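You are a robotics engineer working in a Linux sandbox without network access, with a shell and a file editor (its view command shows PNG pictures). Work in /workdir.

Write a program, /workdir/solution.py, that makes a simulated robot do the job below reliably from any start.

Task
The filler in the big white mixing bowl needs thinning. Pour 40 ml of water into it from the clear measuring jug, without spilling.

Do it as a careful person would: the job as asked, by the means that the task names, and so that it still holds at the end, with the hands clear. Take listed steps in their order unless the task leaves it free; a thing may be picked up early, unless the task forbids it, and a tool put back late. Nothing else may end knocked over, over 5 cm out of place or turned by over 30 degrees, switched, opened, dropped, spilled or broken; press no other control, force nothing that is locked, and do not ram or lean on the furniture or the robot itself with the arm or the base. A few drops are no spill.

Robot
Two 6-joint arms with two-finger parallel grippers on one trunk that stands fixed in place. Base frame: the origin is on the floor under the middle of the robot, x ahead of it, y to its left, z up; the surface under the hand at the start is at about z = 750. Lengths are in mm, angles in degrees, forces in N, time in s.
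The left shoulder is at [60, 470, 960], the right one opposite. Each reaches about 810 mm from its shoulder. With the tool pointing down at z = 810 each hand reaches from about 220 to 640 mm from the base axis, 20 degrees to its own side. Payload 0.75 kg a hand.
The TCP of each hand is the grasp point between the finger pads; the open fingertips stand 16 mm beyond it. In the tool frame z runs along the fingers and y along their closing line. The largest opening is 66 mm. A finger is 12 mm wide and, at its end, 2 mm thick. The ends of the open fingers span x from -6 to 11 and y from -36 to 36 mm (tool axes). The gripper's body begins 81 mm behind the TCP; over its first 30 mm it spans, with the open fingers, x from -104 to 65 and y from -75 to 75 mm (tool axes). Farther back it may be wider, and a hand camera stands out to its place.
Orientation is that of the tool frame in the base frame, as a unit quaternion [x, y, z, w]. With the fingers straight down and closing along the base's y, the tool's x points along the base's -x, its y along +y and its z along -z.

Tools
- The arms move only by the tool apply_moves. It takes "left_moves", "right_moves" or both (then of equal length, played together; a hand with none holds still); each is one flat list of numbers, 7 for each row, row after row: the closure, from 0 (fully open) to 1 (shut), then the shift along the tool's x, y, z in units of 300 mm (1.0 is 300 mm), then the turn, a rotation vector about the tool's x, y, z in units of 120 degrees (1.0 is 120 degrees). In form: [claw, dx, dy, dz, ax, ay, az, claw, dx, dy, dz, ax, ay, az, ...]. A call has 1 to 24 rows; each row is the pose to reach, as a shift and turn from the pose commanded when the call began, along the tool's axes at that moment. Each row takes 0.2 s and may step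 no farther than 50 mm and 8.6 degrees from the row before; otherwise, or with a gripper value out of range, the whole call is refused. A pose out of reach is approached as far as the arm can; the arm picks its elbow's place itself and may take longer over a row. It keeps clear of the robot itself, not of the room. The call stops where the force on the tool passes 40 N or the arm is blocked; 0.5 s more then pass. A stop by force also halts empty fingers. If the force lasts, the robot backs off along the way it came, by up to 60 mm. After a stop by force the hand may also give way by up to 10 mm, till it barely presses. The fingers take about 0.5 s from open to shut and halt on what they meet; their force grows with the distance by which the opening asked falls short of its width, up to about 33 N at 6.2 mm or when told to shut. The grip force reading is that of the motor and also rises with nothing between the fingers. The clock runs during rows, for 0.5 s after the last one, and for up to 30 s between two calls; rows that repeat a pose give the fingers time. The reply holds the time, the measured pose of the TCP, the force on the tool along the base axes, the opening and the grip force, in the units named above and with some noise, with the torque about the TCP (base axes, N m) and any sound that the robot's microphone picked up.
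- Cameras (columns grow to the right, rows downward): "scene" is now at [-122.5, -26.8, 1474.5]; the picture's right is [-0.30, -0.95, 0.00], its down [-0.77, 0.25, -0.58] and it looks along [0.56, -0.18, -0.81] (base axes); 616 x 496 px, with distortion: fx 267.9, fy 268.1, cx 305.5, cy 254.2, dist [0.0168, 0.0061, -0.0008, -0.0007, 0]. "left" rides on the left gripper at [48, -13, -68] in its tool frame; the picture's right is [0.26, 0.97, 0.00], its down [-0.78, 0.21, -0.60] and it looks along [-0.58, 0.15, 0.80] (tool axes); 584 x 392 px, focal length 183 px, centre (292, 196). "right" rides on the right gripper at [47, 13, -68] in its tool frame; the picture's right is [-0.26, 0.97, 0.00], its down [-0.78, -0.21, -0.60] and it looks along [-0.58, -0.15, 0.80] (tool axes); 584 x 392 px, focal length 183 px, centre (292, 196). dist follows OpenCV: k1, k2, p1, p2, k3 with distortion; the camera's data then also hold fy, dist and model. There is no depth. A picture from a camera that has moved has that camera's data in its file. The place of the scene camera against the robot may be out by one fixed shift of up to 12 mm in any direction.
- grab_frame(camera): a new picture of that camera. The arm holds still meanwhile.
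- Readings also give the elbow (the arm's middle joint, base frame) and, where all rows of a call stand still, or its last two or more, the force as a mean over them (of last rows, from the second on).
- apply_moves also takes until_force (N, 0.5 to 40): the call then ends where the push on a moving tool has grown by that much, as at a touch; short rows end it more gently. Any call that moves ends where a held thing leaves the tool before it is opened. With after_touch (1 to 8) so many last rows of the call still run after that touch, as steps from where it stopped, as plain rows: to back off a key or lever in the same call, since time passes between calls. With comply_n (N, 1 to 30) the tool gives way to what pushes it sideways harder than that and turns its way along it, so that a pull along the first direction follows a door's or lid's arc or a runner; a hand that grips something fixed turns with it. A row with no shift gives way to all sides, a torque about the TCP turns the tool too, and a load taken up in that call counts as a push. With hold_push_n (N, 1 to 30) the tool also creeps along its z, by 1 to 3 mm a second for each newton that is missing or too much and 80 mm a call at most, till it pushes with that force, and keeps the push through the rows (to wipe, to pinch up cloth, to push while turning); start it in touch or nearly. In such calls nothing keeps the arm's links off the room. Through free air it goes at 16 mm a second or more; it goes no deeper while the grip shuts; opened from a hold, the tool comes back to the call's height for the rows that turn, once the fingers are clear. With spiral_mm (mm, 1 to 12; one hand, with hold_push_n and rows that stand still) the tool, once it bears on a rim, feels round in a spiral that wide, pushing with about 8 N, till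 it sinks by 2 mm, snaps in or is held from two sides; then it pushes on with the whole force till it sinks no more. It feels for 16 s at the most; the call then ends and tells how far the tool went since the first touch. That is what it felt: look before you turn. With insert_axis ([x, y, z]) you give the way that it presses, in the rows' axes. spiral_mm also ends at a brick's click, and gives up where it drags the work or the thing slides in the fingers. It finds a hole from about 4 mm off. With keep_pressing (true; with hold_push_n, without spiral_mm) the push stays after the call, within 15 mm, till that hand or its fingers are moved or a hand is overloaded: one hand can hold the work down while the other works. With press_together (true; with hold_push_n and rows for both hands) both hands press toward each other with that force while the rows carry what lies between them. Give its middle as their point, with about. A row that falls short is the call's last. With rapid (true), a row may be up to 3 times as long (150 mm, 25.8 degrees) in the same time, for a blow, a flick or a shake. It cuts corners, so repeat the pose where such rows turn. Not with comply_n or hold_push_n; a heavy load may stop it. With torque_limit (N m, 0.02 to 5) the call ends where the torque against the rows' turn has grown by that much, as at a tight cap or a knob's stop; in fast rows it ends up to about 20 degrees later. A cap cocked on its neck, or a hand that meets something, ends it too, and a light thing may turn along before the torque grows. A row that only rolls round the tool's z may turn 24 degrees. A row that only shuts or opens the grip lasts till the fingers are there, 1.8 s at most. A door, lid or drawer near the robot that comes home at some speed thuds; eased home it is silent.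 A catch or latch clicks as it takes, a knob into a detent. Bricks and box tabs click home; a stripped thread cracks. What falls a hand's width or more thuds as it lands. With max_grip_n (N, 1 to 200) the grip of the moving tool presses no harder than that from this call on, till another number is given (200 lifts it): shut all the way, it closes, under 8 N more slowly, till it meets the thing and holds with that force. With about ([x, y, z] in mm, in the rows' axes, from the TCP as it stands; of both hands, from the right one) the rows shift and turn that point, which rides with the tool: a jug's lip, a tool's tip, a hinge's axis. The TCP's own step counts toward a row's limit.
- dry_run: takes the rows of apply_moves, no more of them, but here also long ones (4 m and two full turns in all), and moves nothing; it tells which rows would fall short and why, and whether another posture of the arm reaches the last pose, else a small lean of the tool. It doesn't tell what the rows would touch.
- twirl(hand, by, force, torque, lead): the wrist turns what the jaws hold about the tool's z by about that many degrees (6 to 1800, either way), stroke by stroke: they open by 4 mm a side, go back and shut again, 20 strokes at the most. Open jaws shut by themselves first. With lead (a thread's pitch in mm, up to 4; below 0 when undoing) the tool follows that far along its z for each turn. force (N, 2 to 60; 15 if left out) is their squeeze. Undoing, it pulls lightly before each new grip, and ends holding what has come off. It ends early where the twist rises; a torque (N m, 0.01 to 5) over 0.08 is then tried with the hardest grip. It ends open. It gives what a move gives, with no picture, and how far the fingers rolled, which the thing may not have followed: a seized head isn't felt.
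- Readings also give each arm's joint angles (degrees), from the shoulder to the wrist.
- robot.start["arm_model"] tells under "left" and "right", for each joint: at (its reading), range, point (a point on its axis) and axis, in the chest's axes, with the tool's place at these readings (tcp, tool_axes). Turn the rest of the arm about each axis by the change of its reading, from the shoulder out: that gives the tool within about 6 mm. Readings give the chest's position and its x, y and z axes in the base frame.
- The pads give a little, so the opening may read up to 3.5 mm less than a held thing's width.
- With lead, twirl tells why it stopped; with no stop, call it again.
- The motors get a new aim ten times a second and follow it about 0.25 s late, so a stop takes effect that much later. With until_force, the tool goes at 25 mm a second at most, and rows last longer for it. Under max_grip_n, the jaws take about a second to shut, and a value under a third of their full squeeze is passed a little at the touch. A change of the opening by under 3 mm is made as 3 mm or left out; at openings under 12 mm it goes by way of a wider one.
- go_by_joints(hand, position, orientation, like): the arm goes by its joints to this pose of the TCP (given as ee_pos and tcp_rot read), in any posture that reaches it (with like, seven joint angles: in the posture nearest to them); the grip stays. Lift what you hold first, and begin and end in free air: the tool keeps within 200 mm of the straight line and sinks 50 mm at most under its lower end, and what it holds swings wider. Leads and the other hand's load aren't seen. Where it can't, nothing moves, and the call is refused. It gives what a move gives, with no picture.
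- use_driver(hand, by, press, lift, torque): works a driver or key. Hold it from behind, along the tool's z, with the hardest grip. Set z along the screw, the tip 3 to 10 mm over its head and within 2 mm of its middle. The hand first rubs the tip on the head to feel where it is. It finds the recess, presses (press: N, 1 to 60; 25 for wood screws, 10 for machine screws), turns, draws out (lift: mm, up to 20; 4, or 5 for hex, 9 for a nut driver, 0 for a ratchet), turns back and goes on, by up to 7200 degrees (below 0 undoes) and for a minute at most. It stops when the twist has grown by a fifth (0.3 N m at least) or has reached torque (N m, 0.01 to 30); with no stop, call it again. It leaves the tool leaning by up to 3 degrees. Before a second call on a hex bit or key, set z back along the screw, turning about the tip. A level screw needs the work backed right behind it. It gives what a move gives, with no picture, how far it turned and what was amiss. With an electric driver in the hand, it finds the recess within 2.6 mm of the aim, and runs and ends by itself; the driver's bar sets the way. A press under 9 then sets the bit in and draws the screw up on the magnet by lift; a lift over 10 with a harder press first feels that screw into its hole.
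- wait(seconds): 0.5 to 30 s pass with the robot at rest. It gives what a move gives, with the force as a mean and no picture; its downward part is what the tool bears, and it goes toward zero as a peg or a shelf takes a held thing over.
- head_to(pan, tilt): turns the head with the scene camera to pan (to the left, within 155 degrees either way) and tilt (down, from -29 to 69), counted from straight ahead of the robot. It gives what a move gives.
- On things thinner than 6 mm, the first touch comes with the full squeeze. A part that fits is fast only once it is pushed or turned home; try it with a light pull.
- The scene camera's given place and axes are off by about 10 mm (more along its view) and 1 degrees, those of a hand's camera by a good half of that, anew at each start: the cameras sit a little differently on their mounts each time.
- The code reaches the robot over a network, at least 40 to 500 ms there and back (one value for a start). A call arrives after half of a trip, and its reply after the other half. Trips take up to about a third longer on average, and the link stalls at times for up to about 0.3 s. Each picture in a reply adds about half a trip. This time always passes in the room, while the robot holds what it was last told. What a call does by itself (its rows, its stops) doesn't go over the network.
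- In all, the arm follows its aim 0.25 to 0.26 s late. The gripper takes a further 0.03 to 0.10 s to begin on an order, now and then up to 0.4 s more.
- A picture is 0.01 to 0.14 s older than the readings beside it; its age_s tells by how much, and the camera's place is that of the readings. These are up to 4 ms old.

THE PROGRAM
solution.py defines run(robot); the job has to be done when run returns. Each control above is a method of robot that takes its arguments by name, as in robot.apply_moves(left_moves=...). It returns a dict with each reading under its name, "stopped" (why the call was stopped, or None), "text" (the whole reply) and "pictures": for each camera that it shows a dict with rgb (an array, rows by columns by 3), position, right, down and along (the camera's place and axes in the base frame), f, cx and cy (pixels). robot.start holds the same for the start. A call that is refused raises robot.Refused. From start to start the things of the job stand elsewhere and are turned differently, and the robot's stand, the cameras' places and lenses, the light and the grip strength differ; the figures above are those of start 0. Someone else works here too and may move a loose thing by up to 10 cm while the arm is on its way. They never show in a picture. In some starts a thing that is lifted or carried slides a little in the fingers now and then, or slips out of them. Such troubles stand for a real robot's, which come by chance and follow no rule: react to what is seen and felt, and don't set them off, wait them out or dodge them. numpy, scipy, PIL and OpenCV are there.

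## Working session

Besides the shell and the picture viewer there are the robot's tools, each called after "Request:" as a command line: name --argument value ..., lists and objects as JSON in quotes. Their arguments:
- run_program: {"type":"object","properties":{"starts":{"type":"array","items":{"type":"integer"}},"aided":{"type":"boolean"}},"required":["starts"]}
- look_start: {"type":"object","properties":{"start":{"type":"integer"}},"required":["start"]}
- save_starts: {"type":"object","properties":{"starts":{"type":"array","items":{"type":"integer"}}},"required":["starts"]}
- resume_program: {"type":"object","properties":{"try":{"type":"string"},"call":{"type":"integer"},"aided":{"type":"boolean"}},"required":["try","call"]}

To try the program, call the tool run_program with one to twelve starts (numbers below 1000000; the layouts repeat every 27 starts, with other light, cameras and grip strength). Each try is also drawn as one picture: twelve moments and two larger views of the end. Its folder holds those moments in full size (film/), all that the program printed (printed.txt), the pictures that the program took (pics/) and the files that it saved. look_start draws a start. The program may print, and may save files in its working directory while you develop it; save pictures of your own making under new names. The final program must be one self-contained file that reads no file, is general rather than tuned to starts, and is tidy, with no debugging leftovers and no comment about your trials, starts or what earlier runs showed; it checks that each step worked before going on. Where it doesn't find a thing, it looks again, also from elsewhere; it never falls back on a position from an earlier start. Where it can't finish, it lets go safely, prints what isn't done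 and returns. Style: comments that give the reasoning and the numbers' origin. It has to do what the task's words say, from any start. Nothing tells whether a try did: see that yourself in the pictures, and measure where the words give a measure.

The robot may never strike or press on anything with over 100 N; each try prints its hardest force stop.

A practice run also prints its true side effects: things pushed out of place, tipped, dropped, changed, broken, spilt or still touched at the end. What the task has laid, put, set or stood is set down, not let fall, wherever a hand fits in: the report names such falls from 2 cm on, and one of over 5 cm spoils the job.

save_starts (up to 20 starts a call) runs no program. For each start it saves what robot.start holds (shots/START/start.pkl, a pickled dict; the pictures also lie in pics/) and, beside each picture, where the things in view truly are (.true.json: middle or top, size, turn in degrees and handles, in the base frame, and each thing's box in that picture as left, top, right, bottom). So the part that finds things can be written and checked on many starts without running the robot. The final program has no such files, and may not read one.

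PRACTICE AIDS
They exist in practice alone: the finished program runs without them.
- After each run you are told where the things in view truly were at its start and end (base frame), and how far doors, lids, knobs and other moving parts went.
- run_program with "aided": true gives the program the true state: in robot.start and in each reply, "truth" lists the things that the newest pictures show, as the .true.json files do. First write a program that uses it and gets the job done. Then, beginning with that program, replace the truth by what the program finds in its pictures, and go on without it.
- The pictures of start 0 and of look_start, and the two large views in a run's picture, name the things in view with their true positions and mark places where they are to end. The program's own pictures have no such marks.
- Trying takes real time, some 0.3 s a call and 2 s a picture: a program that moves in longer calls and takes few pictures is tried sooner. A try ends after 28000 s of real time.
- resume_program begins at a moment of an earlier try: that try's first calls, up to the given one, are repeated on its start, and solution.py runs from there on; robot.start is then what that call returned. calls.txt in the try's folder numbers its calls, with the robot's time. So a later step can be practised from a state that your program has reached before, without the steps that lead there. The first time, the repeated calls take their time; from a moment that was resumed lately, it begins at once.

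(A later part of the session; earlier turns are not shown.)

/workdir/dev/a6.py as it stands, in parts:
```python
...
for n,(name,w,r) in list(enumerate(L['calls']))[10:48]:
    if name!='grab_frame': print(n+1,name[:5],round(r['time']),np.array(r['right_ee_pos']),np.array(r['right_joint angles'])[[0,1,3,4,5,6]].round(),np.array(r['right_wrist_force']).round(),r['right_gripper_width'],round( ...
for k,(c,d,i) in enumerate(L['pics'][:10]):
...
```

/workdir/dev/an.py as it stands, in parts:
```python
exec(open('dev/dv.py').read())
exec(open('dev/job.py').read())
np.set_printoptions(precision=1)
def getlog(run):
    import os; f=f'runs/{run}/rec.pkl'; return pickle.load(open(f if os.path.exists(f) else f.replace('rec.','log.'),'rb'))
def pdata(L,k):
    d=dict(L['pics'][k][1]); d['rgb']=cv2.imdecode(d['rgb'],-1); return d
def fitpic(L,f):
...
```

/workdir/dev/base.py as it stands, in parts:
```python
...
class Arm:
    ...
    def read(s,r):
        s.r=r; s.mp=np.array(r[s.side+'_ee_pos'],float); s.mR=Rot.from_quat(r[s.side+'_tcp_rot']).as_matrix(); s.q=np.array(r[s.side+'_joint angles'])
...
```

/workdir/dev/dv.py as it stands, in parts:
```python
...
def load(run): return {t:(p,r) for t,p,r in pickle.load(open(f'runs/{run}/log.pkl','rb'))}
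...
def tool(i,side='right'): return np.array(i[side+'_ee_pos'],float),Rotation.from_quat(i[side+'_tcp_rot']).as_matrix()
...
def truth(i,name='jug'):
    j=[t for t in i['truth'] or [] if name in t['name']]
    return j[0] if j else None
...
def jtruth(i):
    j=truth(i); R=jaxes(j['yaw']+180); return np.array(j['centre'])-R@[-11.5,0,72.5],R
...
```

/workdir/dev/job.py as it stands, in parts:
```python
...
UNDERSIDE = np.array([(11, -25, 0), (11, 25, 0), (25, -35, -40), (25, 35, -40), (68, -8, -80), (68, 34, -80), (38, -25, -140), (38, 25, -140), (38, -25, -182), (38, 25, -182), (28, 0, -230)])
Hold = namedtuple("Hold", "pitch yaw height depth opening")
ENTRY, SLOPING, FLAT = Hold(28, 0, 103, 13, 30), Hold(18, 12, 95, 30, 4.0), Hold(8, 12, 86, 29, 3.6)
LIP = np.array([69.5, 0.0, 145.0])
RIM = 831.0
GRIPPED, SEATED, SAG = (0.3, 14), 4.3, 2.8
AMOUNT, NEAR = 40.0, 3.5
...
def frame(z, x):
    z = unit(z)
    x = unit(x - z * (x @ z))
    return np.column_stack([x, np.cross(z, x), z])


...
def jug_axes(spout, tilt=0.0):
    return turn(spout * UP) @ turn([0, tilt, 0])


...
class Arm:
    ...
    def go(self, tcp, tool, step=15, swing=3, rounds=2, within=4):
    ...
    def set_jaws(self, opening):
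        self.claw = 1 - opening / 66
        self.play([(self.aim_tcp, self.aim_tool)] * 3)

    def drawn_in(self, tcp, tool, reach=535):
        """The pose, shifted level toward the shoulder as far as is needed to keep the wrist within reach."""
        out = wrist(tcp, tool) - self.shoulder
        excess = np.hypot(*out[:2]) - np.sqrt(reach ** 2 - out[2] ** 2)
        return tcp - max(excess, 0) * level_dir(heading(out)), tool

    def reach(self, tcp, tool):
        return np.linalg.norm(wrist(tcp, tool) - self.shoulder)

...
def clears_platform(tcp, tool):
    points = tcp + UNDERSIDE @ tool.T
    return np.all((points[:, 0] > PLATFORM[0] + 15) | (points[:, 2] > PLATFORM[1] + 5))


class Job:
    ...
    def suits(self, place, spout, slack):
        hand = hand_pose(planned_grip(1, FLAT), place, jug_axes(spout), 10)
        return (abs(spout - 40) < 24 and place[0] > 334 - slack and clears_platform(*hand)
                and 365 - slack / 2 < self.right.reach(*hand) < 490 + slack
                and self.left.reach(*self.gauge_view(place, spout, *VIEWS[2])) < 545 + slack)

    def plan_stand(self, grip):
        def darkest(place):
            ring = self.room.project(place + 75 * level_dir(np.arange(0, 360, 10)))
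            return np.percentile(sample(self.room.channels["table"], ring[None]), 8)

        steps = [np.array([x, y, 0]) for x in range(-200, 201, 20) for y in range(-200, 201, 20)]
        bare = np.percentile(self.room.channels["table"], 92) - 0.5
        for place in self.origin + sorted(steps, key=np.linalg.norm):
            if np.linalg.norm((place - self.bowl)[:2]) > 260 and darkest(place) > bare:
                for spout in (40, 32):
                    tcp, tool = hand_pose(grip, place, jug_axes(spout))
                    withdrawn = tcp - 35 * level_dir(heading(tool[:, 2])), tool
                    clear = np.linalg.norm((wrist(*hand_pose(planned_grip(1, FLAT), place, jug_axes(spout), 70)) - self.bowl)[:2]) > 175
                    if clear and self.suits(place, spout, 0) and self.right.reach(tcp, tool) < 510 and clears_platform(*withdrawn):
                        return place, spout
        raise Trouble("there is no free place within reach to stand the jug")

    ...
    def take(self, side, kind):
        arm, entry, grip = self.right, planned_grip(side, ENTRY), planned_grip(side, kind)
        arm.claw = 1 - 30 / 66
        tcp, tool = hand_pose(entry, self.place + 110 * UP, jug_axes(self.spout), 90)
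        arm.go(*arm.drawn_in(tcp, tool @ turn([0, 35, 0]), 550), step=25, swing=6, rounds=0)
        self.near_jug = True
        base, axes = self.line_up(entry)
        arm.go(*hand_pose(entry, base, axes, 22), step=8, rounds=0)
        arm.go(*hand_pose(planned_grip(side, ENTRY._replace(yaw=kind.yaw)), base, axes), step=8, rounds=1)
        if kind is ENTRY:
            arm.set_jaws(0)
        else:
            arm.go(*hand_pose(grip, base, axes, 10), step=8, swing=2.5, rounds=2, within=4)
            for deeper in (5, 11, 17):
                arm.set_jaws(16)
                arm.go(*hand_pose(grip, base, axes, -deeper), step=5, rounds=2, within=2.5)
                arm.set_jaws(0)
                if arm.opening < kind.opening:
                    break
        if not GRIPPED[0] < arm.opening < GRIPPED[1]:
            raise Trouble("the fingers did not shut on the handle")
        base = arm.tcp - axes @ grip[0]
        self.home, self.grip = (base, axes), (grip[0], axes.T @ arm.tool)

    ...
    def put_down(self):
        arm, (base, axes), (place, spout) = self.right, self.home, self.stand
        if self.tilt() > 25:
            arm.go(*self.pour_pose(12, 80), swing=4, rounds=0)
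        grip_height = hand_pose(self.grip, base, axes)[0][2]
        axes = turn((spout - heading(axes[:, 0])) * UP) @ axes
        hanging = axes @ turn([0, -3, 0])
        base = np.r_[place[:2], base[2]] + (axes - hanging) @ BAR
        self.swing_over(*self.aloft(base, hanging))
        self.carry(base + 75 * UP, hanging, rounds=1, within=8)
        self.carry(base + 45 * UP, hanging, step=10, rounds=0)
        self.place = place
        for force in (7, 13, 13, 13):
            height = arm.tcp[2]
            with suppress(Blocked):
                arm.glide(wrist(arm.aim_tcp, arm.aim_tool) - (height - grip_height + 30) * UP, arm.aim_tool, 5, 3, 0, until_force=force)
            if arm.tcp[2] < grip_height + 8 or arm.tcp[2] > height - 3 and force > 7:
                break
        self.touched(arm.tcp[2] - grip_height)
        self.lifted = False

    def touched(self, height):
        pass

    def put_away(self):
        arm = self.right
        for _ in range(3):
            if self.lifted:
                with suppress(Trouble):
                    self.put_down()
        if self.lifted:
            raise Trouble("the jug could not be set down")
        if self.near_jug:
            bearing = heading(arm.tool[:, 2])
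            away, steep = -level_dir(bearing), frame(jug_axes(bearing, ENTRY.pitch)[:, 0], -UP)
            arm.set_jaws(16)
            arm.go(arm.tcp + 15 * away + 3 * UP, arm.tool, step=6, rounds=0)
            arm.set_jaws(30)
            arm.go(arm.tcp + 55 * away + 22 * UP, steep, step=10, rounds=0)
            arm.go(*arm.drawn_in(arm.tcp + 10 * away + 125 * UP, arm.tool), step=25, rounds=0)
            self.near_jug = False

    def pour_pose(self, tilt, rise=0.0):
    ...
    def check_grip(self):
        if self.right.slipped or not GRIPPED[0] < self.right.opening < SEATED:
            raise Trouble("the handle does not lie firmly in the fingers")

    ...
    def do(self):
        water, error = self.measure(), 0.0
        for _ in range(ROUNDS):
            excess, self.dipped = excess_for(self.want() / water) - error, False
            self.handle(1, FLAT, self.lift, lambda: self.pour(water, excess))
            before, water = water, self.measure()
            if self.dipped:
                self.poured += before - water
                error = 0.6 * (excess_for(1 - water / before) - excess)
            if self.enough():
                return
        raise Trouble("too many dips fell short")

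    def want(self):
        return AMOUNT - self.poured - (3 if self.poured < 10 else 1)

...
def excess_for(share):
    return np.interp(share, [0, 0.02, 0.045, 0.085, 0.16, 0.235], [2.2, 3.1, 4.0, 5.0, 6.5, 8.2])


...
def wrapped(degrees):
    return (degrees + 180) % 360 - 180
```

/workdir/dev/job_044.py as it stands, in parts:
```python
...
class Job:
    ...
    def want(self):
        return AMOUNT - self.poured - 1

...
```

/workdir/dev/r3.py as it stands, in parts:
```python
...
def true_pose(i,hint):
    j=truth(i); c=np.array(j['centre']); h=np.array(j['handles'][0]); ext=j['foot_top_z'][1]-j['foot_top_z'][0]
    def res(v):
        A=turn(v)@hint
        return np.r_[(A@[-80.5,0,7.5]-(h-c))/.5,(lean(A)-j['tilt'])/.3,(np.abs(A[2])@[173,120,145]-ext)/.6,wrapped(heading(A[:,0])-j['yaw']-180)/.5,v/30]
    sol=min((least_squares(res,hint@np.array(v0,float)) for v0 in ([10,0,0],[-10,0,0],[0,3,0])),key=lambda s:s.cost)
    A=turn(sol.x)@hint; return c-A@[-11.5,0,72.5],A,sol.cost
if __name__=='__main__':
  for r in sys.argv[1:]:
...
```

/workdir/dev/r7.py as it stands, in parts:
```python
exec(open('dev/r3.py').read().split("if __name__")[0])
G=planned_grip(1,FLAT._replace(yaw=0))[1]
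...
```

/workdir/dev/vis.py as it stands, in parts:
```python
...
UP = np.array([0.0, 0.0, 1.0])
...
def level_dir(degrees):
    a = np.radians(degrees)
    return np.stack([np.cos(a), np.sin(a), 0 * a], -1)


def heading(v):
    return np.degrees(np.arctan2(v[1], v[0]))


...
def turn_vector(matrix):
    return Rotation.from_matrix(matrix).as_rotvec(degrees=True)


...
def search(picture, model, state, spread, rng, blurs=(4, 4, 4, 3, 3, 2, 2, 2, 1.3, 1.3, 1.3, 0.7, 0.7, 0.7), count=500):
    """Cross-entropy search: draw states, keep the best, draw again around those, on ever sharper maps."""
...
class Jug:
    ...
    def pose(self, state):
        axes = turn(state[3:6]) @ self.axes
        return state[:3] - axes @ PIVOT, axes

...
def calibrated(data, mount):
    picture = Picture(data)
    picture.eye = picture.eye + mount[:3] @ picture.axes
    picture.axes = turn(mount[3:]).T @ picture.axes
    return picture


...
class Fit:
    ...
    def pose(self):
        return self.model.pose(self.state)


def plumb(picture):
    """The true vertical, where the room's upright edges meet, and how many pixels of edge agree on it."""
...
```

View /workdir/runs/047_start405/film.png

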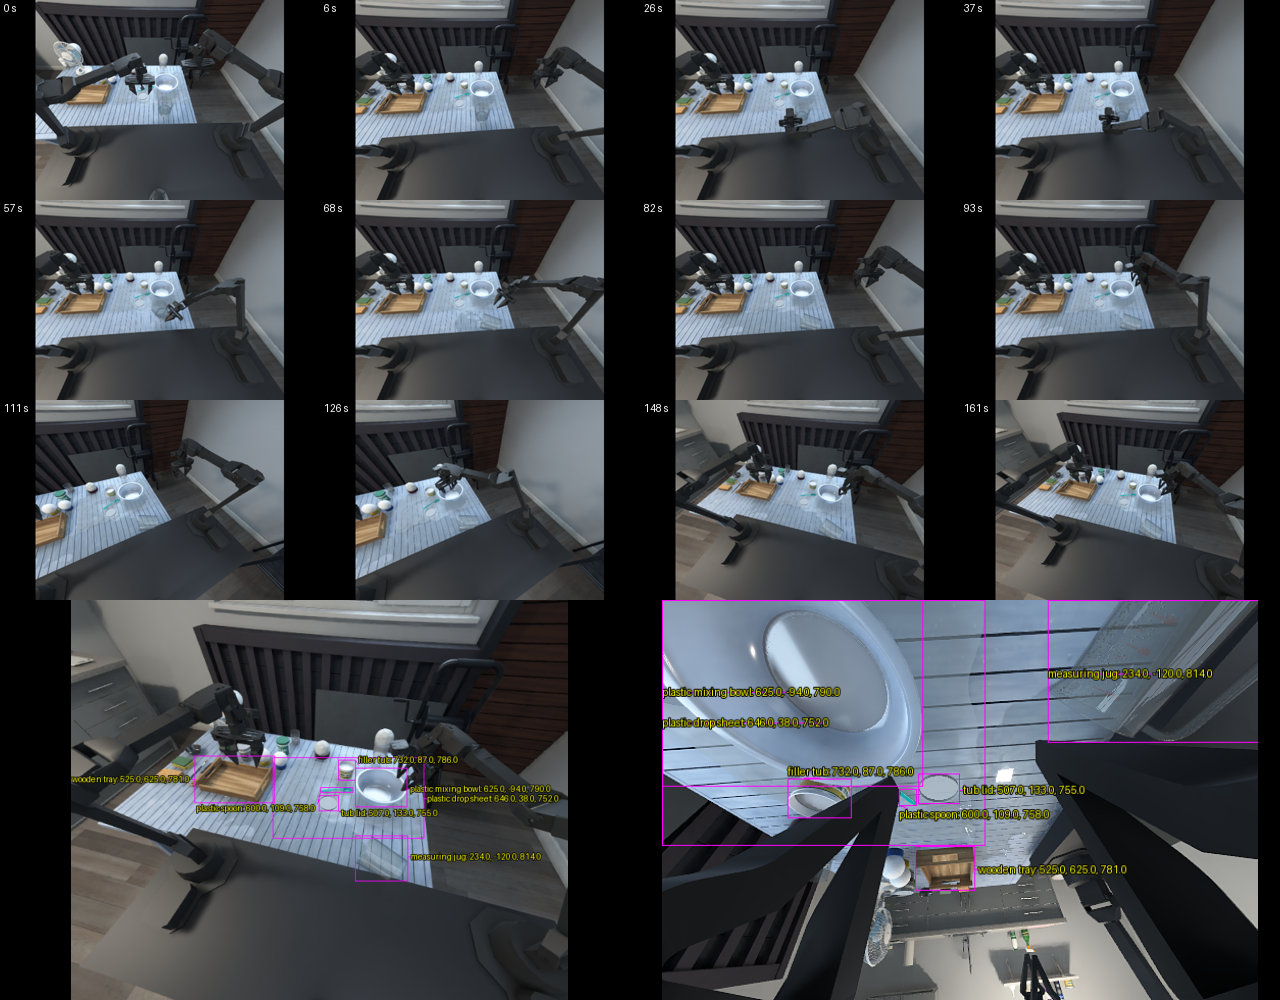

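```bash
cd /workdir && cat > dev/a7.py <<'E'
exec(open('dev/an.py').read())
for r in sys.argv[1:]:
  L=getlog(r); print('==',r)
  for c,p,a in L['notes']:
    if a[0]=='stand': print('stand',a[1].round(),a[2],end=' ')
    if a[0]=='touch':
        j=truth(L['pics'][p-1][2]); print('touch',round(a[1]),'w',L['pics'][p-1][2]['right_gripper_width'],j and (j.get('tilt'),j['foot_top_z'][0],j['yaw']),end=' ')
        nxt=[truth(i) for c_,d,i in L['pics'][p:p+1]]
        if nxt and nxt[0]: b,A=jtruth(L['pics'][p][2]); print('-> base',b.round(),'spout',round(heading(A[:,0])),end=' ')
        f=[f for f in L['fits'] if f['pic']==p and f['where']=='overview']
        if f: m=object.__new__(Jug); vars(m).update(f[-1]['model']); b,A=m.pose(f[-1]['state']); print('seen',b[:2].round(),round(heading(A[:,0])),end='')
        print()
E
python3 dev/a7.py 047_start{403,421,416,418}; python3 dev/r6.py 047_start{400,401,416,418,421,422,403}
```

```text
== 047_start403
stand [ 382. -143.  750.] 40 touch 4 w 2.7 (3, 747.0, -139.0) -> base [ 374. -142.  750.] spout 39 seen [ 365. -143.] 38
stand [ 382. -143.  750.] 40 touch -1 w 2.3 (2, 748.0, -145.0) -> base [ 383. -147.  750.] spout 35 seen [ 375. -149.] 34
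stand [ 382. -143.  750.] 40 touch 6 w 3.0 (3, 748.0, -145.0) -> base [ 376. -147.  750.] spout 38 seen [ 368. -149.] 38
stand [ 382. -143.  750.] 40 touch 0 w 3.0 (0, 750.0, -144.0) -> base [ 377. -143.  750.] spout 36 seen [ 369. -146.] 35
stand [ 382. -143.  750.] 40 touch 8 w 3.4 (3, 748.0, -145.0) -> base [ 375. -146.  750.] spout 37 seen [ 366. -148.] 36
stand [ 382. -143.  750.] 40 touch 2 w 3.4 (1, 749.0, -144.0) -> base [ 374. -146.  750.] spout 36 seen [ 365. -148.] 36
stand [ 382. -143.  750.] 40 touch 0 w 3.0 (1, 749.0, -142.0) -> base [ 377. -144.  750.] spout 38 seen [ 369. -146.] 37
stand [ 382. -143.  750.] 40 touch 1 w 3.0 (0, 750.0, -144.0) -> base [ 381. -144.  750.] spout 36 seen [ 372. -147.] 35
stand [ 382. -143.  750.] 40 touch 7 w 3.4 (3, 748.0, -145.0) -> base [ 375. -144.  750.] spout 37 seen [ 366. -146.] 36
stand [ 382. -143.  750.] 40 touch 4 w 3.4 (2, 749.0, -144.0) 
== 047_start421
stand [365. -87. 750.] 40 touch 0 w 3.8 (1, 749.0, -134.0) -> base [355. -91. 750.] spout 47 seen [355. -96.] 42
stand [365. -87. 750.] 40 touch -2 w 2.4 (3, 747.0, -148.0) -> base [377. -85. 750.] spout 33 seen [378. -93.] 28
stand [365. -87. 750.] 40 touch 8 w 2.8 (4, 747.0, -144.0) -> base [369. -84. 750.] spout 39 seen [370. -90.] 34
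stand [365. -87. 750.] 40 touch -2 w 2.4 (2, 747.0, -147.0) -> base [381. -85. 750.] spout 34 seen [381. -92.] 28
== 047_start416
stand [390. -21. 750.] 40 touch 6 w 2.2 (5, 746.0, -146.0) -> base [392. -39. 750.] spout 37 seen [390. -57.] 40
stand [390. -21. 750.] 40 touch 8 w 0.8 (8, 744.0, -146.0) -> base [400. -32. 750.] spout 32 seen [398. -50.] 34
== 047_start418
stand [374. -56. 750.] 40 touch 7 w 3.4 (3, 749.0, -142.0) -> base [381. -83. 750.] spout 38 seen [395. -95.] 36
stand [374. -56. 750.] 40 touch 12 w 2.1 (3, 754.0, -150.0) -> base [392. -71. 750.] spout 36 seen [406. -84.] 34
stand [374. -56. 750.] 40 touch -3 w 2.1 (3, 747.0, -150.0) -> base [415. -57. 750.] spout 30 seen [430. -70.] 28
== 047_start400
sag [3.  3.2 3.1 3.2] mean 3.11 w [2.7 2.7 2.7 2.7] rot [-4.  3. -7.] true excess 7.7 share 0.179 V 202.2
sag [3.4 3.4 3.5 2.8] mean 3.27 w [2. 2. 2. 2.] rot [-5.  2. -5.] true excess 3.9 share 0.013 V 166.0
== 047_start401
sag [2.5 2.6 1.7 3.1] mean 2.51 w [2.  1.6 1.6 1.6] rot [-0.  3. -6.] true excess 6.9 share 0.159 V 216.1
sag [3.  2.6 3.  2.2] mean 2.68 w [1.6 1.6 1.6 1.6] rot [ 3.  2. -6.] true excess 3.8 share 0.044 V 181.7
== 047_start416
sag [-2.4  4.1  3.8  3.8] mean 2.33 w [1. 1. 1. 1.] rot [-2.  4. -5.] true excess 6.1 share 0.183 V 254.1
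== 047_start418
sag [3.  2.6 3.  2.9] mean 2.91 w [2.1 2.1 2.1 2.1] rot [ 3.  3. -7.] true excess 7.1 share 0.149 V 227.2
sag [3.  3.  2.7 2.7] mean 2.85 w [2.1 2.1 2.1 2.1] rot [ 2.  3. -6.] true excess 4.0 share 0.040 V 193.3
== 047_start421
sag [3.  3.3 2.9 2.2] mean 2.84 w [2.4 2.4 2.4 2.4] rot [ 1.  2. -7.] true excess 7.0 share 0.147 V 229.5
sag [3.1 2.5 3.  2.2] mean 2.69 w [2.4 2.4 2.4 2.4] rot [ 2.  2. -6.] true excess 3.8 share 0.036 V 195.7
== 047_start422
sag [3.1 2.5 2.9 2.8] mean 2.82 w [2.9 2.9 2.9 2.9] rot [  1.   3. -10.] true excess 7.6 share 0.182 V 196.5
sag [3.7 3.2 3.7 3.8] mean 3.61 w [1.8 1.8 1.8 1.8] rot [-2.  3. -6.] true excess 4.4 share 0.024 V 160.7
== 047_start403
sag [2.4 3.3 2.8 3.2] mean 2.89 w [2.3 2.3 2.3 2.3] rot [ 1.  3. -6.]
```

```bash
cd /workdir && cat > dev/a8.py <<'E'
exec(open('dev/r3.py').read().split("if __name__")[0])
import collections
for pre in ('029','031','039','044','047'):
  rows=[]
  for d in sorted(glob.glob(f'runs/{pre}_start*')):
    try: L=getlog(d[5:])
    except Exception: continue
    C=[c[-1] for c in L['calls']]; seq=None; out=[]
    pics={i['call']:i for c,_,i in L['pics'] if c=='right'}
    lasttilt=''
    for n,r in enumerate(C):
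        if n in pics and seq and truth(pics[n]) and truth(pics[n])['foot_top_z'][0]<760:
            i=pics[n]; j=truth(i); 
            if j.get('tilt',0)>=5:
                P,R=tool(i); hint=jug_axes(j['yaw']+180); b,A,cost=true_pose(i,hint); v=turn_vector(hint.T@A); lasttilt=f"<roll{v[0]:.0f},pitch{v[1]:.0f}>"
        if 'right_gripper_width' not in r: continue
        held=r['right_grasp_force']>10 and r['right_gripper_width']<14
        if held:
            if seq is None: seq=[r['right_gripper_width']]; z0=r['right_ee_pos'][2]; up=False; F=r['right_grasp_force']
            if abs(r['right_gripper_width']-seq[-1])>0.15: seq.append(r['right_gripper_width'])
            up|=r['right_ee_pos'][2]>z0+50
        elif seq:
            if up and (len(seq)>1 and seq[0]-min(seq)>0.45 or lasttilt): out.append('>'.join(map(str,seq))+lasttilt)
            elif up: out.append('.')
            seq=None; lasttilt=''
    print(d[5:].replace('_start',':'),f'{F:.0f}N',' '.join(out))
E
python3 dev/a8.py; python3 -c "
import pickle;s=pickle.load(open('/workdir/shots/0/start.pkl','rb'));m=s['arm_model']['right'];print([j['range'] for j in m['joints']] if 'joints' in m else m)"
```

```text
029:134 29N 8.4>6.5<roll9,pitch2> 8.4>8.7>8.4>4.6>4.2>3.4<roll-11,pitch2> 8.0>6.5>6.1>5.7 5.3>4.2<roll-7,pitch-2>
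029:216 33N . . 8.4>6.4>5.3 9.8>9.5<roll-10,pitch-3>
029:227 33N . 8.6>8.4>8.7>6.7>5.5 8.5>8.2>7.8 8.8>6.8>5.8>4.8
029:242 33N 9.6>9.2>8.6 9.1>9.3>8.4>8.2 8.9>8.7>9.0>8.8>8.3>8.1<roll-6,pitch-6> 9.3>8.5>6.4>5.2>4.5<roll-6,pitch-0>
029:303 21N 9.5>9.9>9.2>8.8
029:307 33N 9.7>9.2>8.7 . 9.4>8.3>8.1 9.7>9.4>9.2>9.4
029:314 33N . 8.8>8.6>8.8>8.6<roll3,pitch-5>
029:4 30N 8.8>8.6>8.8>9.2>9.0>8.3>8.5>8.3<roll-4,pitch-2> 9.2>6.5>5.8>5.2 8.6>6.5>5.0 9.0>9.2>8.5>8.3
031:134 29N 6.5>6.1>5.3>4.9>4.2>3.4<roll11,pitch1> 9.9>9.5>9.9>9.5<roll-34,pitch3> 4.2>3.8>3.4>2.7>2.3>1.9<roll-7,pitch-2>
031:216 34N 5.9>5.0>3.6<roll-7,pitch0> 3.4>2.8>2.2>1.7<roll-6,pitch-3> 3.6>3.1<roll-5,pitch-4>
031:227 33N . 3.9>3.1>2.0 3.9>3.4>2.6
031:242 33N . 3.9>2.5>2.1>2.9>2.7 4.0>3.8>4.1>4.3>12.9>4.5>3.9<roll-42,pitch12>
031:303 21N 6.1>5.8>4.8>4.4<roll-6,pitch1> 3.4>3.1>2.7>2.4>2.0<roll-8,pitch-3> 4.1>3.1>2.7<roll4,pitch-3>
031:307 33N 5.1>3.9>4.1<roll-4,pitch3> 3.9>3.2>2.8>2.1>1.8<roll-5,pitch-2> 3.5>3.2>2.3>1.6>1.2<roll-7,pitch-3>
031:314 33N . 4.2>3.9>3.6>3.9>3.6>3.9>3.6 3.6>3.1
031:4 30N 9.7>9.5<roll-10,pitch-2>
039:400 34N 6.2>5.1>4.3 3.9>3.5>3.9>2.0<roll6,pitch-4> 5.1>4.7>3.5>3.1>2.3>1.2>0.8<roll-9,pitch-2> 5.5>5.1>4.3>3.1
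039:401 31N . . 3.2>2.8>1.6<roll-7,pitch-3> 3.6>3.2>2.4>2.0>1.6>0.8<roll-9,pitch-2>
039:402 26N 6.0>5.8>5.5>4.8>4.3<roll-5,pitch-1> 4.3>4.1>2.9<roll-3,pitch-4> 4.1>3.8>4.1>3.4>2.9>2.6>2.2<roll-4,pitch-3> 4.1>3.8>2.9>2.4>1.9<roll-8,pitch-3>
039:403 22N . 4.9>4.2 5.3>4.6 .
039:404 33N 5.2>4.9>5.1>4.5<roll-3,pitch4> 3.2>3.0>2.3>2.0<roll-7,pitch-3> 4.2>4.0>2.9>2.2>1.6>1.4>1.2>1.0<roll-7,pitch-3> 3.6>3.2>2.3>1.7<roll-5,pitch-3>
039:405 32N 6.1>5.9>5.3>5.1 3.4>3.0>2.5>2.3>2.5>1.9<roll-5,pitch-2> 4.9>4.6>4.4>3.2>1.7>1.1<roll9,pitch-2> 3.0>2.3>1.5<roll4,pitch-2>
039:406 25N . . 4.0>3.4 4.2>3.8>3.6
039:407 33N . . . .
044:400 20N 2.7>2.3<roll-10,pitch-0> 2.7>2.0>1.6>1.2<roll-8,pitch-2> .
044:401 20N 
044:402 26N . 2.4>1.9>1.7>1.4>1.2<roll-7,pitch-2> 1.9>1.7>1.4>1.2<roll-7,pitch-4> 1.9>1.4>1.2
044:404 20N . . 2.6>2.3>2.0>1.8>1.0<roll-7,pitch-3> 2.6>2.3>1.6>1.4>1.0>0.8<roll-7,pitch-4>
044:405 20N 2.7>2.5<roll-19,pitch-1> 2.7>2.1>1.9<roll-5,pitch-1> 2.3>2.1>1.9>1.7>1.3<roll-6,pitch-3> 2.3>2.1>1.5>1.1>0.9>1.1>0.9<roll-8,pitch-3>
044:408 18N 3.0>2.5 . . 2.1>1.6>1.8>1.6
044:414 25N . 2.1>1.6 2.3>1.8>2.0>1.8 . . 2.3>1.7
044:416 20N 3.5>2.9>3.8>3.4<roll-22,pitch1> .
047:400 33N 2.3>2.0<roll-6,pitch1> 3.1>2.7>2.3 3.1>2.3>2.0>1.6>1.2<roll-7,pitch-4>
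047:401 32N 3.6>3.2>2.8>2.4<roll11,pitch1> 2.8>2.0>1.6>0.8<roll-5,pitch-2> 2.4>1.6>0.8>0.4<roll-9,pitch-2>
047:403 22N . . . . . . . . . .
047:405 33N 2.7>2.5>1.3<roll-18,pitch-0>
047:416 33N 3.4>2.9>2.4>2.2<roll-4,pitch3> 2.9>2.4>1.4>1.0>0.8<roll-7,pitch-3>
047:418 28N 3.9>3.6>3.4 2.9>2.3>2.1 2.9>2.3>2.1
047:421 30N . 3.5>2.8>2.4 . 3.1>2.4
047:422 32N 2.6>2.3>2.1<roll-6,pitch-2> 3.4>2.9>2.3>1.3>1.0<roll8,pitch-2> 2.6>2.3>1.8>1.3<roll-6,pitch-2>
{'at': [25.0, 8.02, 0.0, 84.79, -0.06, 87.73, 24.86], 'range': [[-175.0, 175.0], [-104.0, 70.0], [0.0, 0.0], [2.0, 178.0], [-175.0, 175.0], [-105.0, 126.0], [-175.0, 175.0]], 'point': [[60.0, -470.0, -48.1], [60.0, -470.0, 0.0], [60.0, -470.0, 0.0], [151.4, -427.4, 288.8], [332.4, -343.0, 279.0], [422.9, -300.8, 274.1], [422.1, -301.3, 169.4]], 'axis': [[0.0, 0.0, 1.0], [-0.4226, 0.9063, 0.0], [0.0, 0.0, 0.0], [-0.4226, 0.9063, 0.0], [0.9052, 0.4221, -0.0489], [-0.4226, 0.9063, -0.0011], [-0.008, -0.0049, -1.0]], 'slides': [False, False, False, False, False, False, False], 'tcp': [421.4, -301.8, 74.4], 'tool_axes': [[-1.0, -0.0017, 0.0072], [-0.0017, 1.0, -0.0049], [-0.0072, -0.0049, -1.0]]}
```

```bash
cd /workdir && cat dev/paths.py; cat dev/r5.py
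```

```text
import sys,json,glob,types,numpy as np
sys.path.insert(0,'/workdir'); import solution as S, pickle
from scipy.spatial.transform import Rotation as R
B={}; exec(open('dev/base.py').read(),B)
class Robot:
    def __init__(s,n):
        s.start=pickle.load(open(f'shots/{n}/start.pkl','rb')); s.r={k:v for k,v in s.start.items() if k!='pictures'}; s.tr={'left':[],'right':[]}; s.tag='turn'
    def apply_moves(s,**k):
        for side in('left','right'):
            if side+'_moves' in k:
                Q=R.from_quat(s.r[side+'_tcp_rot']); p=np.array(s.r[side+'_ee_pos'])
                rows=np.reshape(k[side+'_moves'],(-1,7)); d=np.diff(np.vstack([np.zeros(7),rows]),axis=0)
                assert len(rows)<=24 and np.linalg.norm(d[:,1:4],axis=1).max()*300<=50 and np.linalg.norm(d[:,4:],axis=1).max()*120<=8.6,(np.linalg.norm(d[:,1:4],axis=1).max()*300,np.linalg.norm(d[:,4:],axis=1).max()*120)
                if 'until_force' in k: rows=rows[:-6]
                for row in rows:
                    P=p+Q.apply(row[1:4]*300); q=Q*R.from_rotvec(row[4:]*120,degrees=True); sol=B['ik'](side,P,q.as_matrix()); s.tr[side].append((s.tag,sol[0] if sol else np.full(6,np.nan),P,q.as_matrix()))
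                s.r[side+'_ee_pos']=P; s.r[side+'_tcp_rot']=q.as_quat(); s.r[side+'_gripper_width']=max(66*(1-row[0]),2); s.r['time']+=len(rows)*.2+.75
        return dict(s.r,stopped=None)
    def wait(s,seconds): return dict(s.r,stopped=None)
    def head_to(s,**k): pass
class F:
    def __init__(s,pic,model,*a,**k): s.model=model; s.state=model.expected; s.merit=99; s.pose=model.pose(s.state)
S.NOISY=False; S.Fit=F; S.Job.spot_bowl=lambda job,*a:types.SimpleNamespace(state=job.bowl,merit=99); S.Job.picture=lambda s,c: types.SimpleNamespace(eye=np.zeros(3))
S.Job.lead=lambda s:2.; S.Job.after=lambda s,*p:None; S.Job.touched=lambda s,h:None
_sh=S.Job.shuffle
def sh(s,a,d): _sh(s,a,d); s.deg=d
S.Job.shuffle=sh
def hover(job,place,bs):
    for b in bs: job.right.look_from(*job.right.viewpoint(np.r_[place[:2],820],b,55,290))
for n in range(27):
    T={}
    for f in glob.glob(f'shots/{n}/pics/*.true.json'):
        d=json.load(open(f)); d=d if isinstance(d,list) else d.get('things',d)
        for t in d: T[t['name']]=t
    j=T['measuring jug']; base=np.array(j['centre'])-11.5*S.level_dir(j['yaw']); base[2]=750
    r=Robot(n); job=S.Job(r); job.bowl=np.r_[T['plastic mixing bowl']['centre'][:2],831]; a=job.right
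    job.room=S.Picture(r.start['pictures']['scene'],3); job.room=types.SimpleNamespace(project=lambda p:p[:,:2]*0,channels={"table":np.zeros((9,9),np.float32)})
    job.left.park(); a.park(); hover(job,base,(200,240,280) if len(sys.argv)>1 else (200,)); job.origin=job.place=base; job.spout=S.wrapped(j['yaw']+180); ax=S.jug_axes(job.spout)
    ok=job.suits(base,job.spout,45); side=1 if ax[:, 1] @ (base + ax @ S.BAR - a.shoulder) > 0 else -1
    sp0=job.spout; job.stand=None; seq=''
    while job.stand is None:
        job.rearrange(); seq+='s' if job.stand is None else 'L'
        if job.stand is None: job.spout=S.heading(job.jug()[1][:,0]) if 0 else job.spout+job.deg
    print(seq.ljust(3),round(sp0),end=' ')
    pass; place,spout=job.stand; hover(job,place,(285,245,205) if len(sys.argv)>1 else (285,)); job.place,job.spout=place,spout; t1=r.r['time']
    r.tag='gauge'; w=job.gauge(); r.tag='pour'; job.handle(1,S.FLAT,job.lift,lambda:job.pour(w,6.5)); hover(job,place,(285,)); t2=r.r['time']; job.finish()
    out=''
    for sd,tag in (('right','turn'),('left','gauge'),('right','pour')):
        q=np.array([t[1] for t in r.tr[sd] if t[0]==tag]); out+=f' {tag} {q[:,2].min():.0f}<j4<{q[:,2].max():.0f} j5<{np.abs(q[:,3]).max():.0f} {q[:,4].min():.0f}<j6<{q[:,4].max():.0f} j7<{np.abs(q[:,5]).max():.0f}'
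    P,Q=job.pour_pose(65); ax=Q@job.grip[1].T; lip=P-ax@job.grip[0]+ax@S.LIP
    pts=np.array([[x,y,z] for x in(-6,11) for y in(-8,8) for z in(16,0)]+[[x,y,z] for x in(-30,30) for y in(-35,35) for z in(-50,)]+[[x,y,-81] for x in(-104,0,65) for y in(-75,0,75)])
    W=np.vstack([t[2]+pts@t[3].T for t in r.tr['left'] if t[0]=='gauge'])-place; clear=np.hypot(np.hypot(W[:,0],W[:,1])-S.radius(W[:,2].clip(0,145)),(W[:,2]-145).clip(0)).min()
    print(n,side,int(ok),base[:2].round(),place[:2].round(),spout,'clr',round(clear),round(np.linalg.norm((lip-job.bowl)[:2])),out,round(t1),round(t2-t1))
exec(open('dev/an.py').read())
for r in sys.argv[1:]:
    L=getlog(r); print('==',r); out=''; last=None
    for n,(name,w,c) in enumerate(L['calls']):
        if 'right_gripper_width' not in c: continue
        o=c['right_gripper_width']; ps=[(k,truth(i)) for k,(cam,d,i) in enumerate(L['pics']) if i['call']==n+1]
        if o<20 and (last is None or last>20): out+=f'\n {n+1}: '
        if o<20 and (o!=last or ps): out+=f"{o}@{n+1}"+''.join(f"[p{k} t{j['tilt']}]" for k,j in ps if j)+' '
        if c.get('stopped') and o<20: out+='S ' if 'asked' in c['stopped'] else 'F! '
        last=o
    print(out[1:])
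```

```bash
cd /workdir && cat > dev/a9.py <<'E'
exec(open('dev/r3.py').read().split("if __name__")[0])
for d in sorted(glob.glob('runs/04[47]_start*')):
    L=getlog(d[5:])
    if not L['fits']: continue
    mt=[f['state'] for f in L['fits'] if f['kind']=='Fingers'][0]; out=''
    for k,(c,_,i) in enumerate(L['pics']):
        j=truth(i)
        if c=='right' and i['right_gripper_width']<12 and j and j['foot_top_z'][0]<760:
            P,R=tool(i); up,v=plumb(calibrated(pdata(L,k),mt)); hint=jug_axes(j['yaw']+180); b,A,cost=true_pose(i,hint); w=turn_vector(hint.T@A)
            if j['tilt']>=4: out+=f" [w{i['right_gripper_width']} read {np.degrees(np.arcsin(R[2,1])):.0f} true {np.degrees(np.arcsin(up@R[:,1])):.0f} (v{v:.0f}) jug {w[0]:.0f},{w[1]:.0f} yaw {wrapped(heading(R[:,2])-j['yaw']-180):.0f}]"
    print(d[5:].replace('_start',':'),out)
E
python3 dev/a9.py
```

```text
044:400  [w2.3 read -1 true 2 (v314) jug -10,-0 yaw 78] [w1.2 read -4 true 0 (v453) jug -8,-2 yaw 79]
044:402  [w1.2 read -3 true 0 (v486) jug -7,-2 yaw 82] [w1.2 read -5 true -1 (v413) jug -7,-4 yaw 81]
044:404  [w3.4 read -2 true 0 (v586) jug -1,4 yaw -81] [w1.0 read -8 true 0 (v563) jug -7,-3 yaw 82] [w0.8 read -7 true 0 (v535) jug -7,-4 yaw 82]
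044:405  [w2.5 read -2 true 1 (v451) jug -19,-1 yaw 83] [w1.9 read 0 true 1 (v605) jug -5,-1 yaw 75] [w1.3 read -4 true -0 (v425) jug -6,-3 yaw 79] [w0.9 read -4 true 0 (v468) jug -8,-3 yaw 79]
044:408  [w2.5 read -2 true -1 (v481) jug 2,3 yaw -81] [w2.3 read 1 true 1 (v779) jug -3,3 yaw 85]
044:414 
044:416  [w3.4 read -2 true 9 (v387) jug -22,1 yaw 91]
047:400  [w2.0 read -0 true 1 (v451) jug -6,1 yaw 75] [w1.2 read -5 true -1 (v449) jug -7,-4 yaw 79]
047:401  [w2.4 read 3 true 2 (v544) jug 11,1 yaw -85] [w0.8 read -3 true -5 (v507) jug -5,-2 yaw 83] [w0.4 read -4 true -0 (v519) jug -9,-2 yaw 83]
047:403 
047:405  [w1.3 read -2 true 0 (v385) jug -18,-0 yaw 79]
047:416  [w2.2 read -2 true 2 (v415) jug -4,3 yaw 85] [w0.8 read -8 true 2 (v672) jug -7,-3 yaw 83]
047:418 
047:421  [w2.8 read 4 true -1 (v479) jug 3,2 yaw 84]
047:422  [w2.1 read -5 true 1 (v555) jug -6,-2 yaw 76] [w1.0 read -6 true 1 (v602) jug 8,-2 yaw 80] [w1.3 read -6 true -0 (v576) jug -6,-2 yaw 81]
```

```bash
cd /workdir && cp dev/job.py dev/job_047.py && python3 - <<'E'
s=open('dev/job.py').read()
def rep(a,b):
    global s
    assert s.count(a)==1,(a,s.count(a)); s=s.replace(a,b)
rep("Hold = namedtuple(\"Hold\", \"pitch yaw height depth opening\")","Hold = namedtuple(\"Hold\", \"pitch yaw height depth\")")
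rep("Hold(28, 0, 103, 13, 30), Hold(18, 12, 95, 30, 4.0), Hold(8, 12, 86, 29, 3.6)","Hold(28, 0, 103, 13), Hold(18, 12, 95, 25), Hold(8, 12, 86, 24)")
rep("GRIPPED, SEATED, SAG = (0.3, 14), 4.3, 2.8","GRIPPED, LOOSE, SEATED, SAG = (0.3, 14), 1.35, 4.25, 2.8")
rep("for deeper in (5, 11, 17):","for deeper in (5, 10, 15, 21):")
rep("if arm.opening < kind.opening:","if arm.opening < SEATED:")
rep("not GRIPPED[0] < self.right.opening < SEATED:","not LOOSE < self.right.opening < SEATED + 0.7:")
rep('''            bearing = heading(arm.tool[:, 2])
            away, steep = -level_dir(bearing), frame(jug_axes(bearing, ENTRY.pitch)[:, 0], -UP)
            arm.set_jaws(16)
            arm.go(arm.tcp + 15 * away + 3 * UP, arm.tool, step=6, rounds=0)
            arm.set_jaws(30)
            arm.go(arm.tcp + 55 * away + 22 * UP, steep, step=10, rounds=0)
            arm.go(*arm.drawn_in(arm.tcp + 10 * away + 125 * UP, arm.tool), step=25, rounds=0)
            self.near_jug = False
''','''            self.withdraw()

    def withdraw(self):
        arm, bearing = self.right, heading(self.right.tool[:, 2])
        away, steep = -level_dir(bearing), frame(jug_axes(bearing, ENTRY.pitch)[:, 0], -UP)
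        arm.set_jaws(16)
        tcp, tool = arm.tcp + (3 - self.too_high) * UP, arm.tool
        flat = max([15] + [back for back in (30, 45, 60, 75) if clears_platform(tcp + back * away, tool)])
        arm.go(tcp + 15 * away, tool, step=6, rounds=0)
        arm.set_jaws(30)
        if flat > 15:
            arm.go(tcp + flat * away, tool, step=8, rounds=0)
        arm.go(*arm.drawn_in(tcp + (flat + 55) * away + 22 * UP, steep, 580), step=10, rounds=0)
        arm.go(*arm.drawn_in(tcp + max(flat + 60, 125) * away + 55 * UP, steep, 570), step=14, rounds=0)
        arm.go(*arm.drawn_in(arm.tcp + 95 * UP, steep), step=25, rounds=0)
        self.near_jug = False
''')
rep("        self.touched(arm.tcp[2] - grip_height)\n        self.lifted = False\n","        self.touched(arm.tcp[2] - grip_height)\n        self.lifted, self.too_high = False, np.clip(arm.tcp[2] - grip_height, 0, 25)\n")
rep("        self.near_jug = True\n","        self.near_jug, self.too_high = True, 0.0\n")
rep("and 365 - slack / 2 < self.right.reach(*hand) < 490 + slack","and 385 - 1.5 * slack < self.right.reach(*hand) < 490 + slack")
rep("for spout in (40, 32):","for spout in (44, 36):")
rep("[0, 0.02, 0.045, 0.085, 0.16, 0.235], [2.2, 3.1, 4.0, 5.0, 6.5, 8.2]","[0, 0.015, 0.035, 0.155, 0.235], [2.4, 3.0, 3.5, 6.6, 8.3]")
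rep("AMOUNT - self.poured - (3 if self.poured < 10 else 1)","AMOUNT - self.poured - 1")
rep("error = 0.6 * (","error = 0.4 * (")
open('dev/job.py','w').write(s)
p=open('dev/paths.py').read()
p=p.replace("pass; place,spout=job.stand;","place,spout=job.stand; place=place+DX; spout=spout+DS; ok=job.suits(place,spout,45);")
p=p.replace("for n in range(27):","import os\nDX=np.array(eval(os.environ.get('DX','0,0,0')),float); DS=float(os.environ.get('DS',0))\nfor n in range(27):")
p=p.replace("    print(n,side,","    U=np.vstack([t[2]+S.UNDERSIDE@t[3].T for t in r.tr['right']]); plat=np.maximum(U[:,0]-180,U[:,2]-833).min()\n    print(n,side,'plat',round(plat),")
p=p.replace("out+=f' {tag} {q[:,2].min():.0f}<j4<{q[:,2].max():.0f} j5","out+=f' {tag[0]} j4<{q[:,2].max():.0f} j5")
open('dev/paths.py','w').write(p)
E
cat dev/vis.py dev/job.py dev/debug.py dev/x12.py > solution.py; python3 dev/paths.py 2>&1 | cut -c1-200
```

```text
L   -85 0 1 plat 11 1 [327. -62.] [347. -42.] 44.0 clr 30 12  t j4<115 j5<87 13<j6<95 j7<153 g j4<116 j5<72 15<j6<95 j7<104 p j4<114 j5<98 20<j6<100 j7<158 64 96
L   -71 1 1 plat -2 1 [314. -41.] [354. -41.] 44.0 clr 30 12  t j4<113 j5<87 13<j6<106 j7<152 g j4<115 j5<71 16<j6<95 j7<104 p j4<113 j5<101 20<j6<100 j7<157 64 97
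L   105 2 -1 plat 4 1 [308. -71.] [368. -71.] 44.0 clr 30 12  t j4<144 j5<142 36<j6<111 j7<172 g j4<111 j5<66 17<j6<95 j7<99 p j4<115 j5<106 19<j6<100 j7<159 62 97
sL  110 3 -1 plat 5 1 [318. -48.] [358. -48.] 44.0 clr 30 12  t j4<144 j5<121 40<j6<114 j7<159 g j4<114 j5<70 16<j6<95 j7<103 p j4<114 j5<101 20<j6<100 j7<158 89 97
sL  -63 4 1 plat -3 1 [ 322. -170.] [382. -90.] 44.0 clr 30 12  t j4<142 j5<117 12<j6<100 j7<155 g j4<108 j5<62 19<j6<95 j7<96 p j4<113 j5<106 19<j6<100 j7<158 87 98
L   104 5 -1 plat 2 1 [324. -12.] [364. -12.] 44.0 clr 30 12  t j4<131 j5<134 38<j6<114 j7<164 g j4<119 j5<73 18<j6<95 j7<108 p j4<110 j5<99 20<j6<100 j7<156 63 97
L   -73 6 1 plat 4 1 [ 327. -177.] [367. -77.] 44.0 clr 30 12  t j4<131 j5<98 12<j6<96 j7<154 g j4<110 j5<65 17<j6<95 j7<98 p j4<114 j5<101 20<j6<100 j7<159 63 97
L   84 7 -1 plat 5 1 [343.  88.] [363. -12.] 44.0 clr 30 12  t j4<104 j5<92 52<j6<114 j7<140 g j4<120 j5<73 18<j6<95 j7<108 p j4<106 j5<99 20<j6<100 j7<150 63 97
L   -73 8 1 plat 23 1 [376. -20.] [376. -20.] 44.0 clr 30 12  t j4<105 j5<85 13<j6<95 j7<148 g j4<116 j5<70 19<j6<95 j7<106 p j4<105 j5<97 21<j6<100 j7<152 64 97
sL  111 9 -1 plat 5 1 [318. -60.] [358. -60.] 44.0 clr 30 12  t j4<147 j5<125 38<j6<113 j7<161 g j4<113 j5<68 16<j6<95 j7<101 p j4<114 j5<101 20<j6<100 j7<159 89 97
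L   -80 10 1 plat 2 1 [312. -73.] [352. -53.] 44.0 clr 30 12  t j4<115 j5<87 13<j6<103 j7<154 g j4<114 j5<70 16<j6<95 j7<102 p j4<115 j5<101 20<j6<100 j7<159 64 97
sL  4 11 1 plat 75 1 [380.   1.] [380.   1.] 44.0 clr 30 12  t j4<129 j5<113 38<j6<99 j7<148 g j4<120 j5<72 20<j6<95 j7<109 p j4<101 j5<96 21<j6<100 j7<150 90 97
L   86 12 -1 plat 6 1 [330.   6.] [370. -14.] 44.0 clr 30 12  t j4<115 j5<102 52<j6<114 j7<150 g j4<118 j5<72 18<j6<95 j7<108 p j4<107 j5<98 20<j6<100 j7<153 63 97
sL  104 13 -1 plat 5 1 [362. -68.] [362. -68.] 44.0 clr 30 12  t j4<142 j5<119 40<j6<112 j7<157 g j4<111 j5<67 17<j6<95 j7<100 p j4<114 j5<98 20<j6<100 j7<159 90 97
L   177 14 -1 plat 2 1 [306. -79.] [366. -79.] 44.0 clr 30 12  t j4<122 j5<99 13<j6<111 j7<149 g j4<110 j5<65 17<j6<95 j7<98 p j4<115 j5<106 19<j6<100 j7<158 69 97
L   -98 15 1 plat 57 1 [ 424. -142.] [ 424. -142.] 44.0 clr 30 24  t j4<108 j5<83 13<j6<106 j7<152 g j4<103 j5<51 27<j6<95 j7<85 p j4<108 j5<94 22<j6<107 j7<155 64 97
sL  107 16 -1 plat 4 1 [ 322. -104.] [362. -64.] 44.0 clr 30 12  t j4<152 j5<126 40<j6<113 j7<166 g j4<112 j5<67 17<j6<95 j7<100 p j4<114 j5<106 19<j6<100 j7<158 89 98
ssL -91 17 1 plat -9 1 [302.   1.] [342.   1.] 44.0 clr 30 12  t j4<110 j5<89 13<j6<100 j7<150 g j4<125 j5<79 16<j6<95 j7<111 p j4<109 j5<99 20<j6<100 j7<155 118 96
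L   84 18 -1 plat 1 1 [298. -80.] [358. -60.] 44.0 clr 30 12  t j4<135 j5<104 49<j6<113 j7<164 g j4<113 j5<68 16<j6<95 j7<101 p j4<116 j5<101 20<j6<100 j7<159 62 97
L   -87 19 1 plat 17 1 [ 338. -187.] [ 378. -107.] 44.0 clr 30 12  t j4<122 j5<85 13<j6<103 j7<155 g j4<107 j5<60 19<j6<95 j7<93 p j4<115 j5<106 19<j6<100 j7<160 64 98
L   81 20 -1 plat 5 1 [341. -46.] [361. -46.] 44.0 clr 30 12  t j4<123 j5<102 50<j6<114 j7<156 g j4<114 j5<69 17<j6<95 j7<103 p j4<113 j5<101 20<j6<100 j7<158 61 97
L   -45 21 1 plat 47 1 [459.  70.] [419.  70.] 36.0 clr 30 12  t j4<102 j5<109 13<j6<96 j7<136 g j4<122 j5<67 37<j6<95 j7<119 p j4<95 j5<99 21<j6<100 j7<142 62 97
L   -86 22 1 plat 34 1 [393. -92.] [393. -92.] 44.0 clr 30 12  t j4<111 j5<85 13<j6<102 j7<152 g j4<107 j5<60 21<j6<95 j7<95 p j4<110 j5<96 21<j6<100 j7<156 65 97
L   86 23 -1 plat 7 1 [ 396. -133.] [ 396. -133.] 44.0 clr 30 12  t j4<138 j5<131 43<j6<106 j7<169 g j4<104 j5<55 23<j6<95 j7<88 p j4<114 j5<95 21<j6<104 j7<159 62 97
L   -87 24 1 plat 25 1 [ 374. -106.] [374. -86.] 44.0 clr 30 12  t j4<115 j5<86 13<j6<97 j7<154 g j4<109 j5<63 18<j6<95 j7<96 p j4<114 j5<97 20<j6<100 j7<159 64 97
L   -95 25 1 plat 43 1 [ 392. -169.] [ 392. -149.] 44.0 clr 30 12  t j4<117 j5<85 13<j6<105 j7<156 g j4<104 j5<52 24<j6<95 j7<85 p j4<116 j5<95 21<j6<105 j7<160 64 97
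L   98 26 -1 plat 5 1 [302.  50.] [362. -10.] 44.0 clr 30 12  t j4<113 j5<112 47<j6<114 j7<151 g j4<120 j5<74 18<j6<95 j7<108 p j4<106 j5<99 20<j6<100 j7<150 63 96
```

```bash
cd /workdir && cat > dev/sum.py <<'E'
import sys,re,numpy as np
L=sys.stdin.read().splitlines()
print('suits',''.join(re.search(r'plat -?\d+ (\d)',l).group(1) for l in L if 'plat' in l),'nan',sum('nan' in l for l in L),'lines',len(L))
print('plat',[int(re.search(r'plat (-?\d+)',l).group(1)) for l in L if 'plat' in l])
for k in('j4<','j5<','j6<','j7<'): print(k,max(int(x) for l in L for x in re.findall(k+r'(\d+)',l)),end=' ')
print()
E
(DX=-22,-18,0 DS=-16 python3 dev/paths.py 2>&1 | python3 dev/sum.py) & (DX=22,18,0 DS=8 python3 dev/paths.py 2>&1 | python3 dev/sum.py) & (DX=-22,-18,0 DS=8 python3 dev/paths.py 2>&1 | python3 dev/sum.py) & (DX=25,-22,0 DS=-16 python3 dev/paths.py 2>&1 | python3 dev/sum.py) & wait
```

```text
suits 111111111111111111111011111 nan 0 lines 27
plat [11, -2, 4, 5, -3, 2, 4, 5, 23, 5, 2, 75, 6, 5, 2, 57, 4, -9, 1, 17, 5, 47, 34, 7, 25, 43, 5]
j4< 152 j5< 142 j6< 116 j7< 172 
suits 111111111111111011111111101 nan 0 lines 27
plat [11, -2, 4, 5, -3, 2, 4, 5, 23, 5, 2, 75, 6, 5, 2, 57, 4, -9, 1, 17, 5, 47, 34, 7, 25, 43, 5]
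j4< 152 j5< 142 j6< 114 j7< 172 
suits 111111111111111111111111111 nan 0 lines 27
plat [11, -2, 4, 5, -3, 2, 4, 5, 23, 5, 2, 75, 6, 5, 2, 57, 4, -9, 1, 17, 5, 47, 34, 7, 25, 43, 5]
j4< 152 j5< 142 j6< 114 j7< 172 
suits 010111011001100101001110001 nan 0 lines 27
plat [11, -2, 4, 5, -3, 2, 4, 5, 23, 5, 2, 64, 6, 5, 2, 57, 4, -9, 1, 17, 5, 47, 34, 7, 25, 43, 5]
j4< 152 j5< 142 j6< 114 j7< 172 
```

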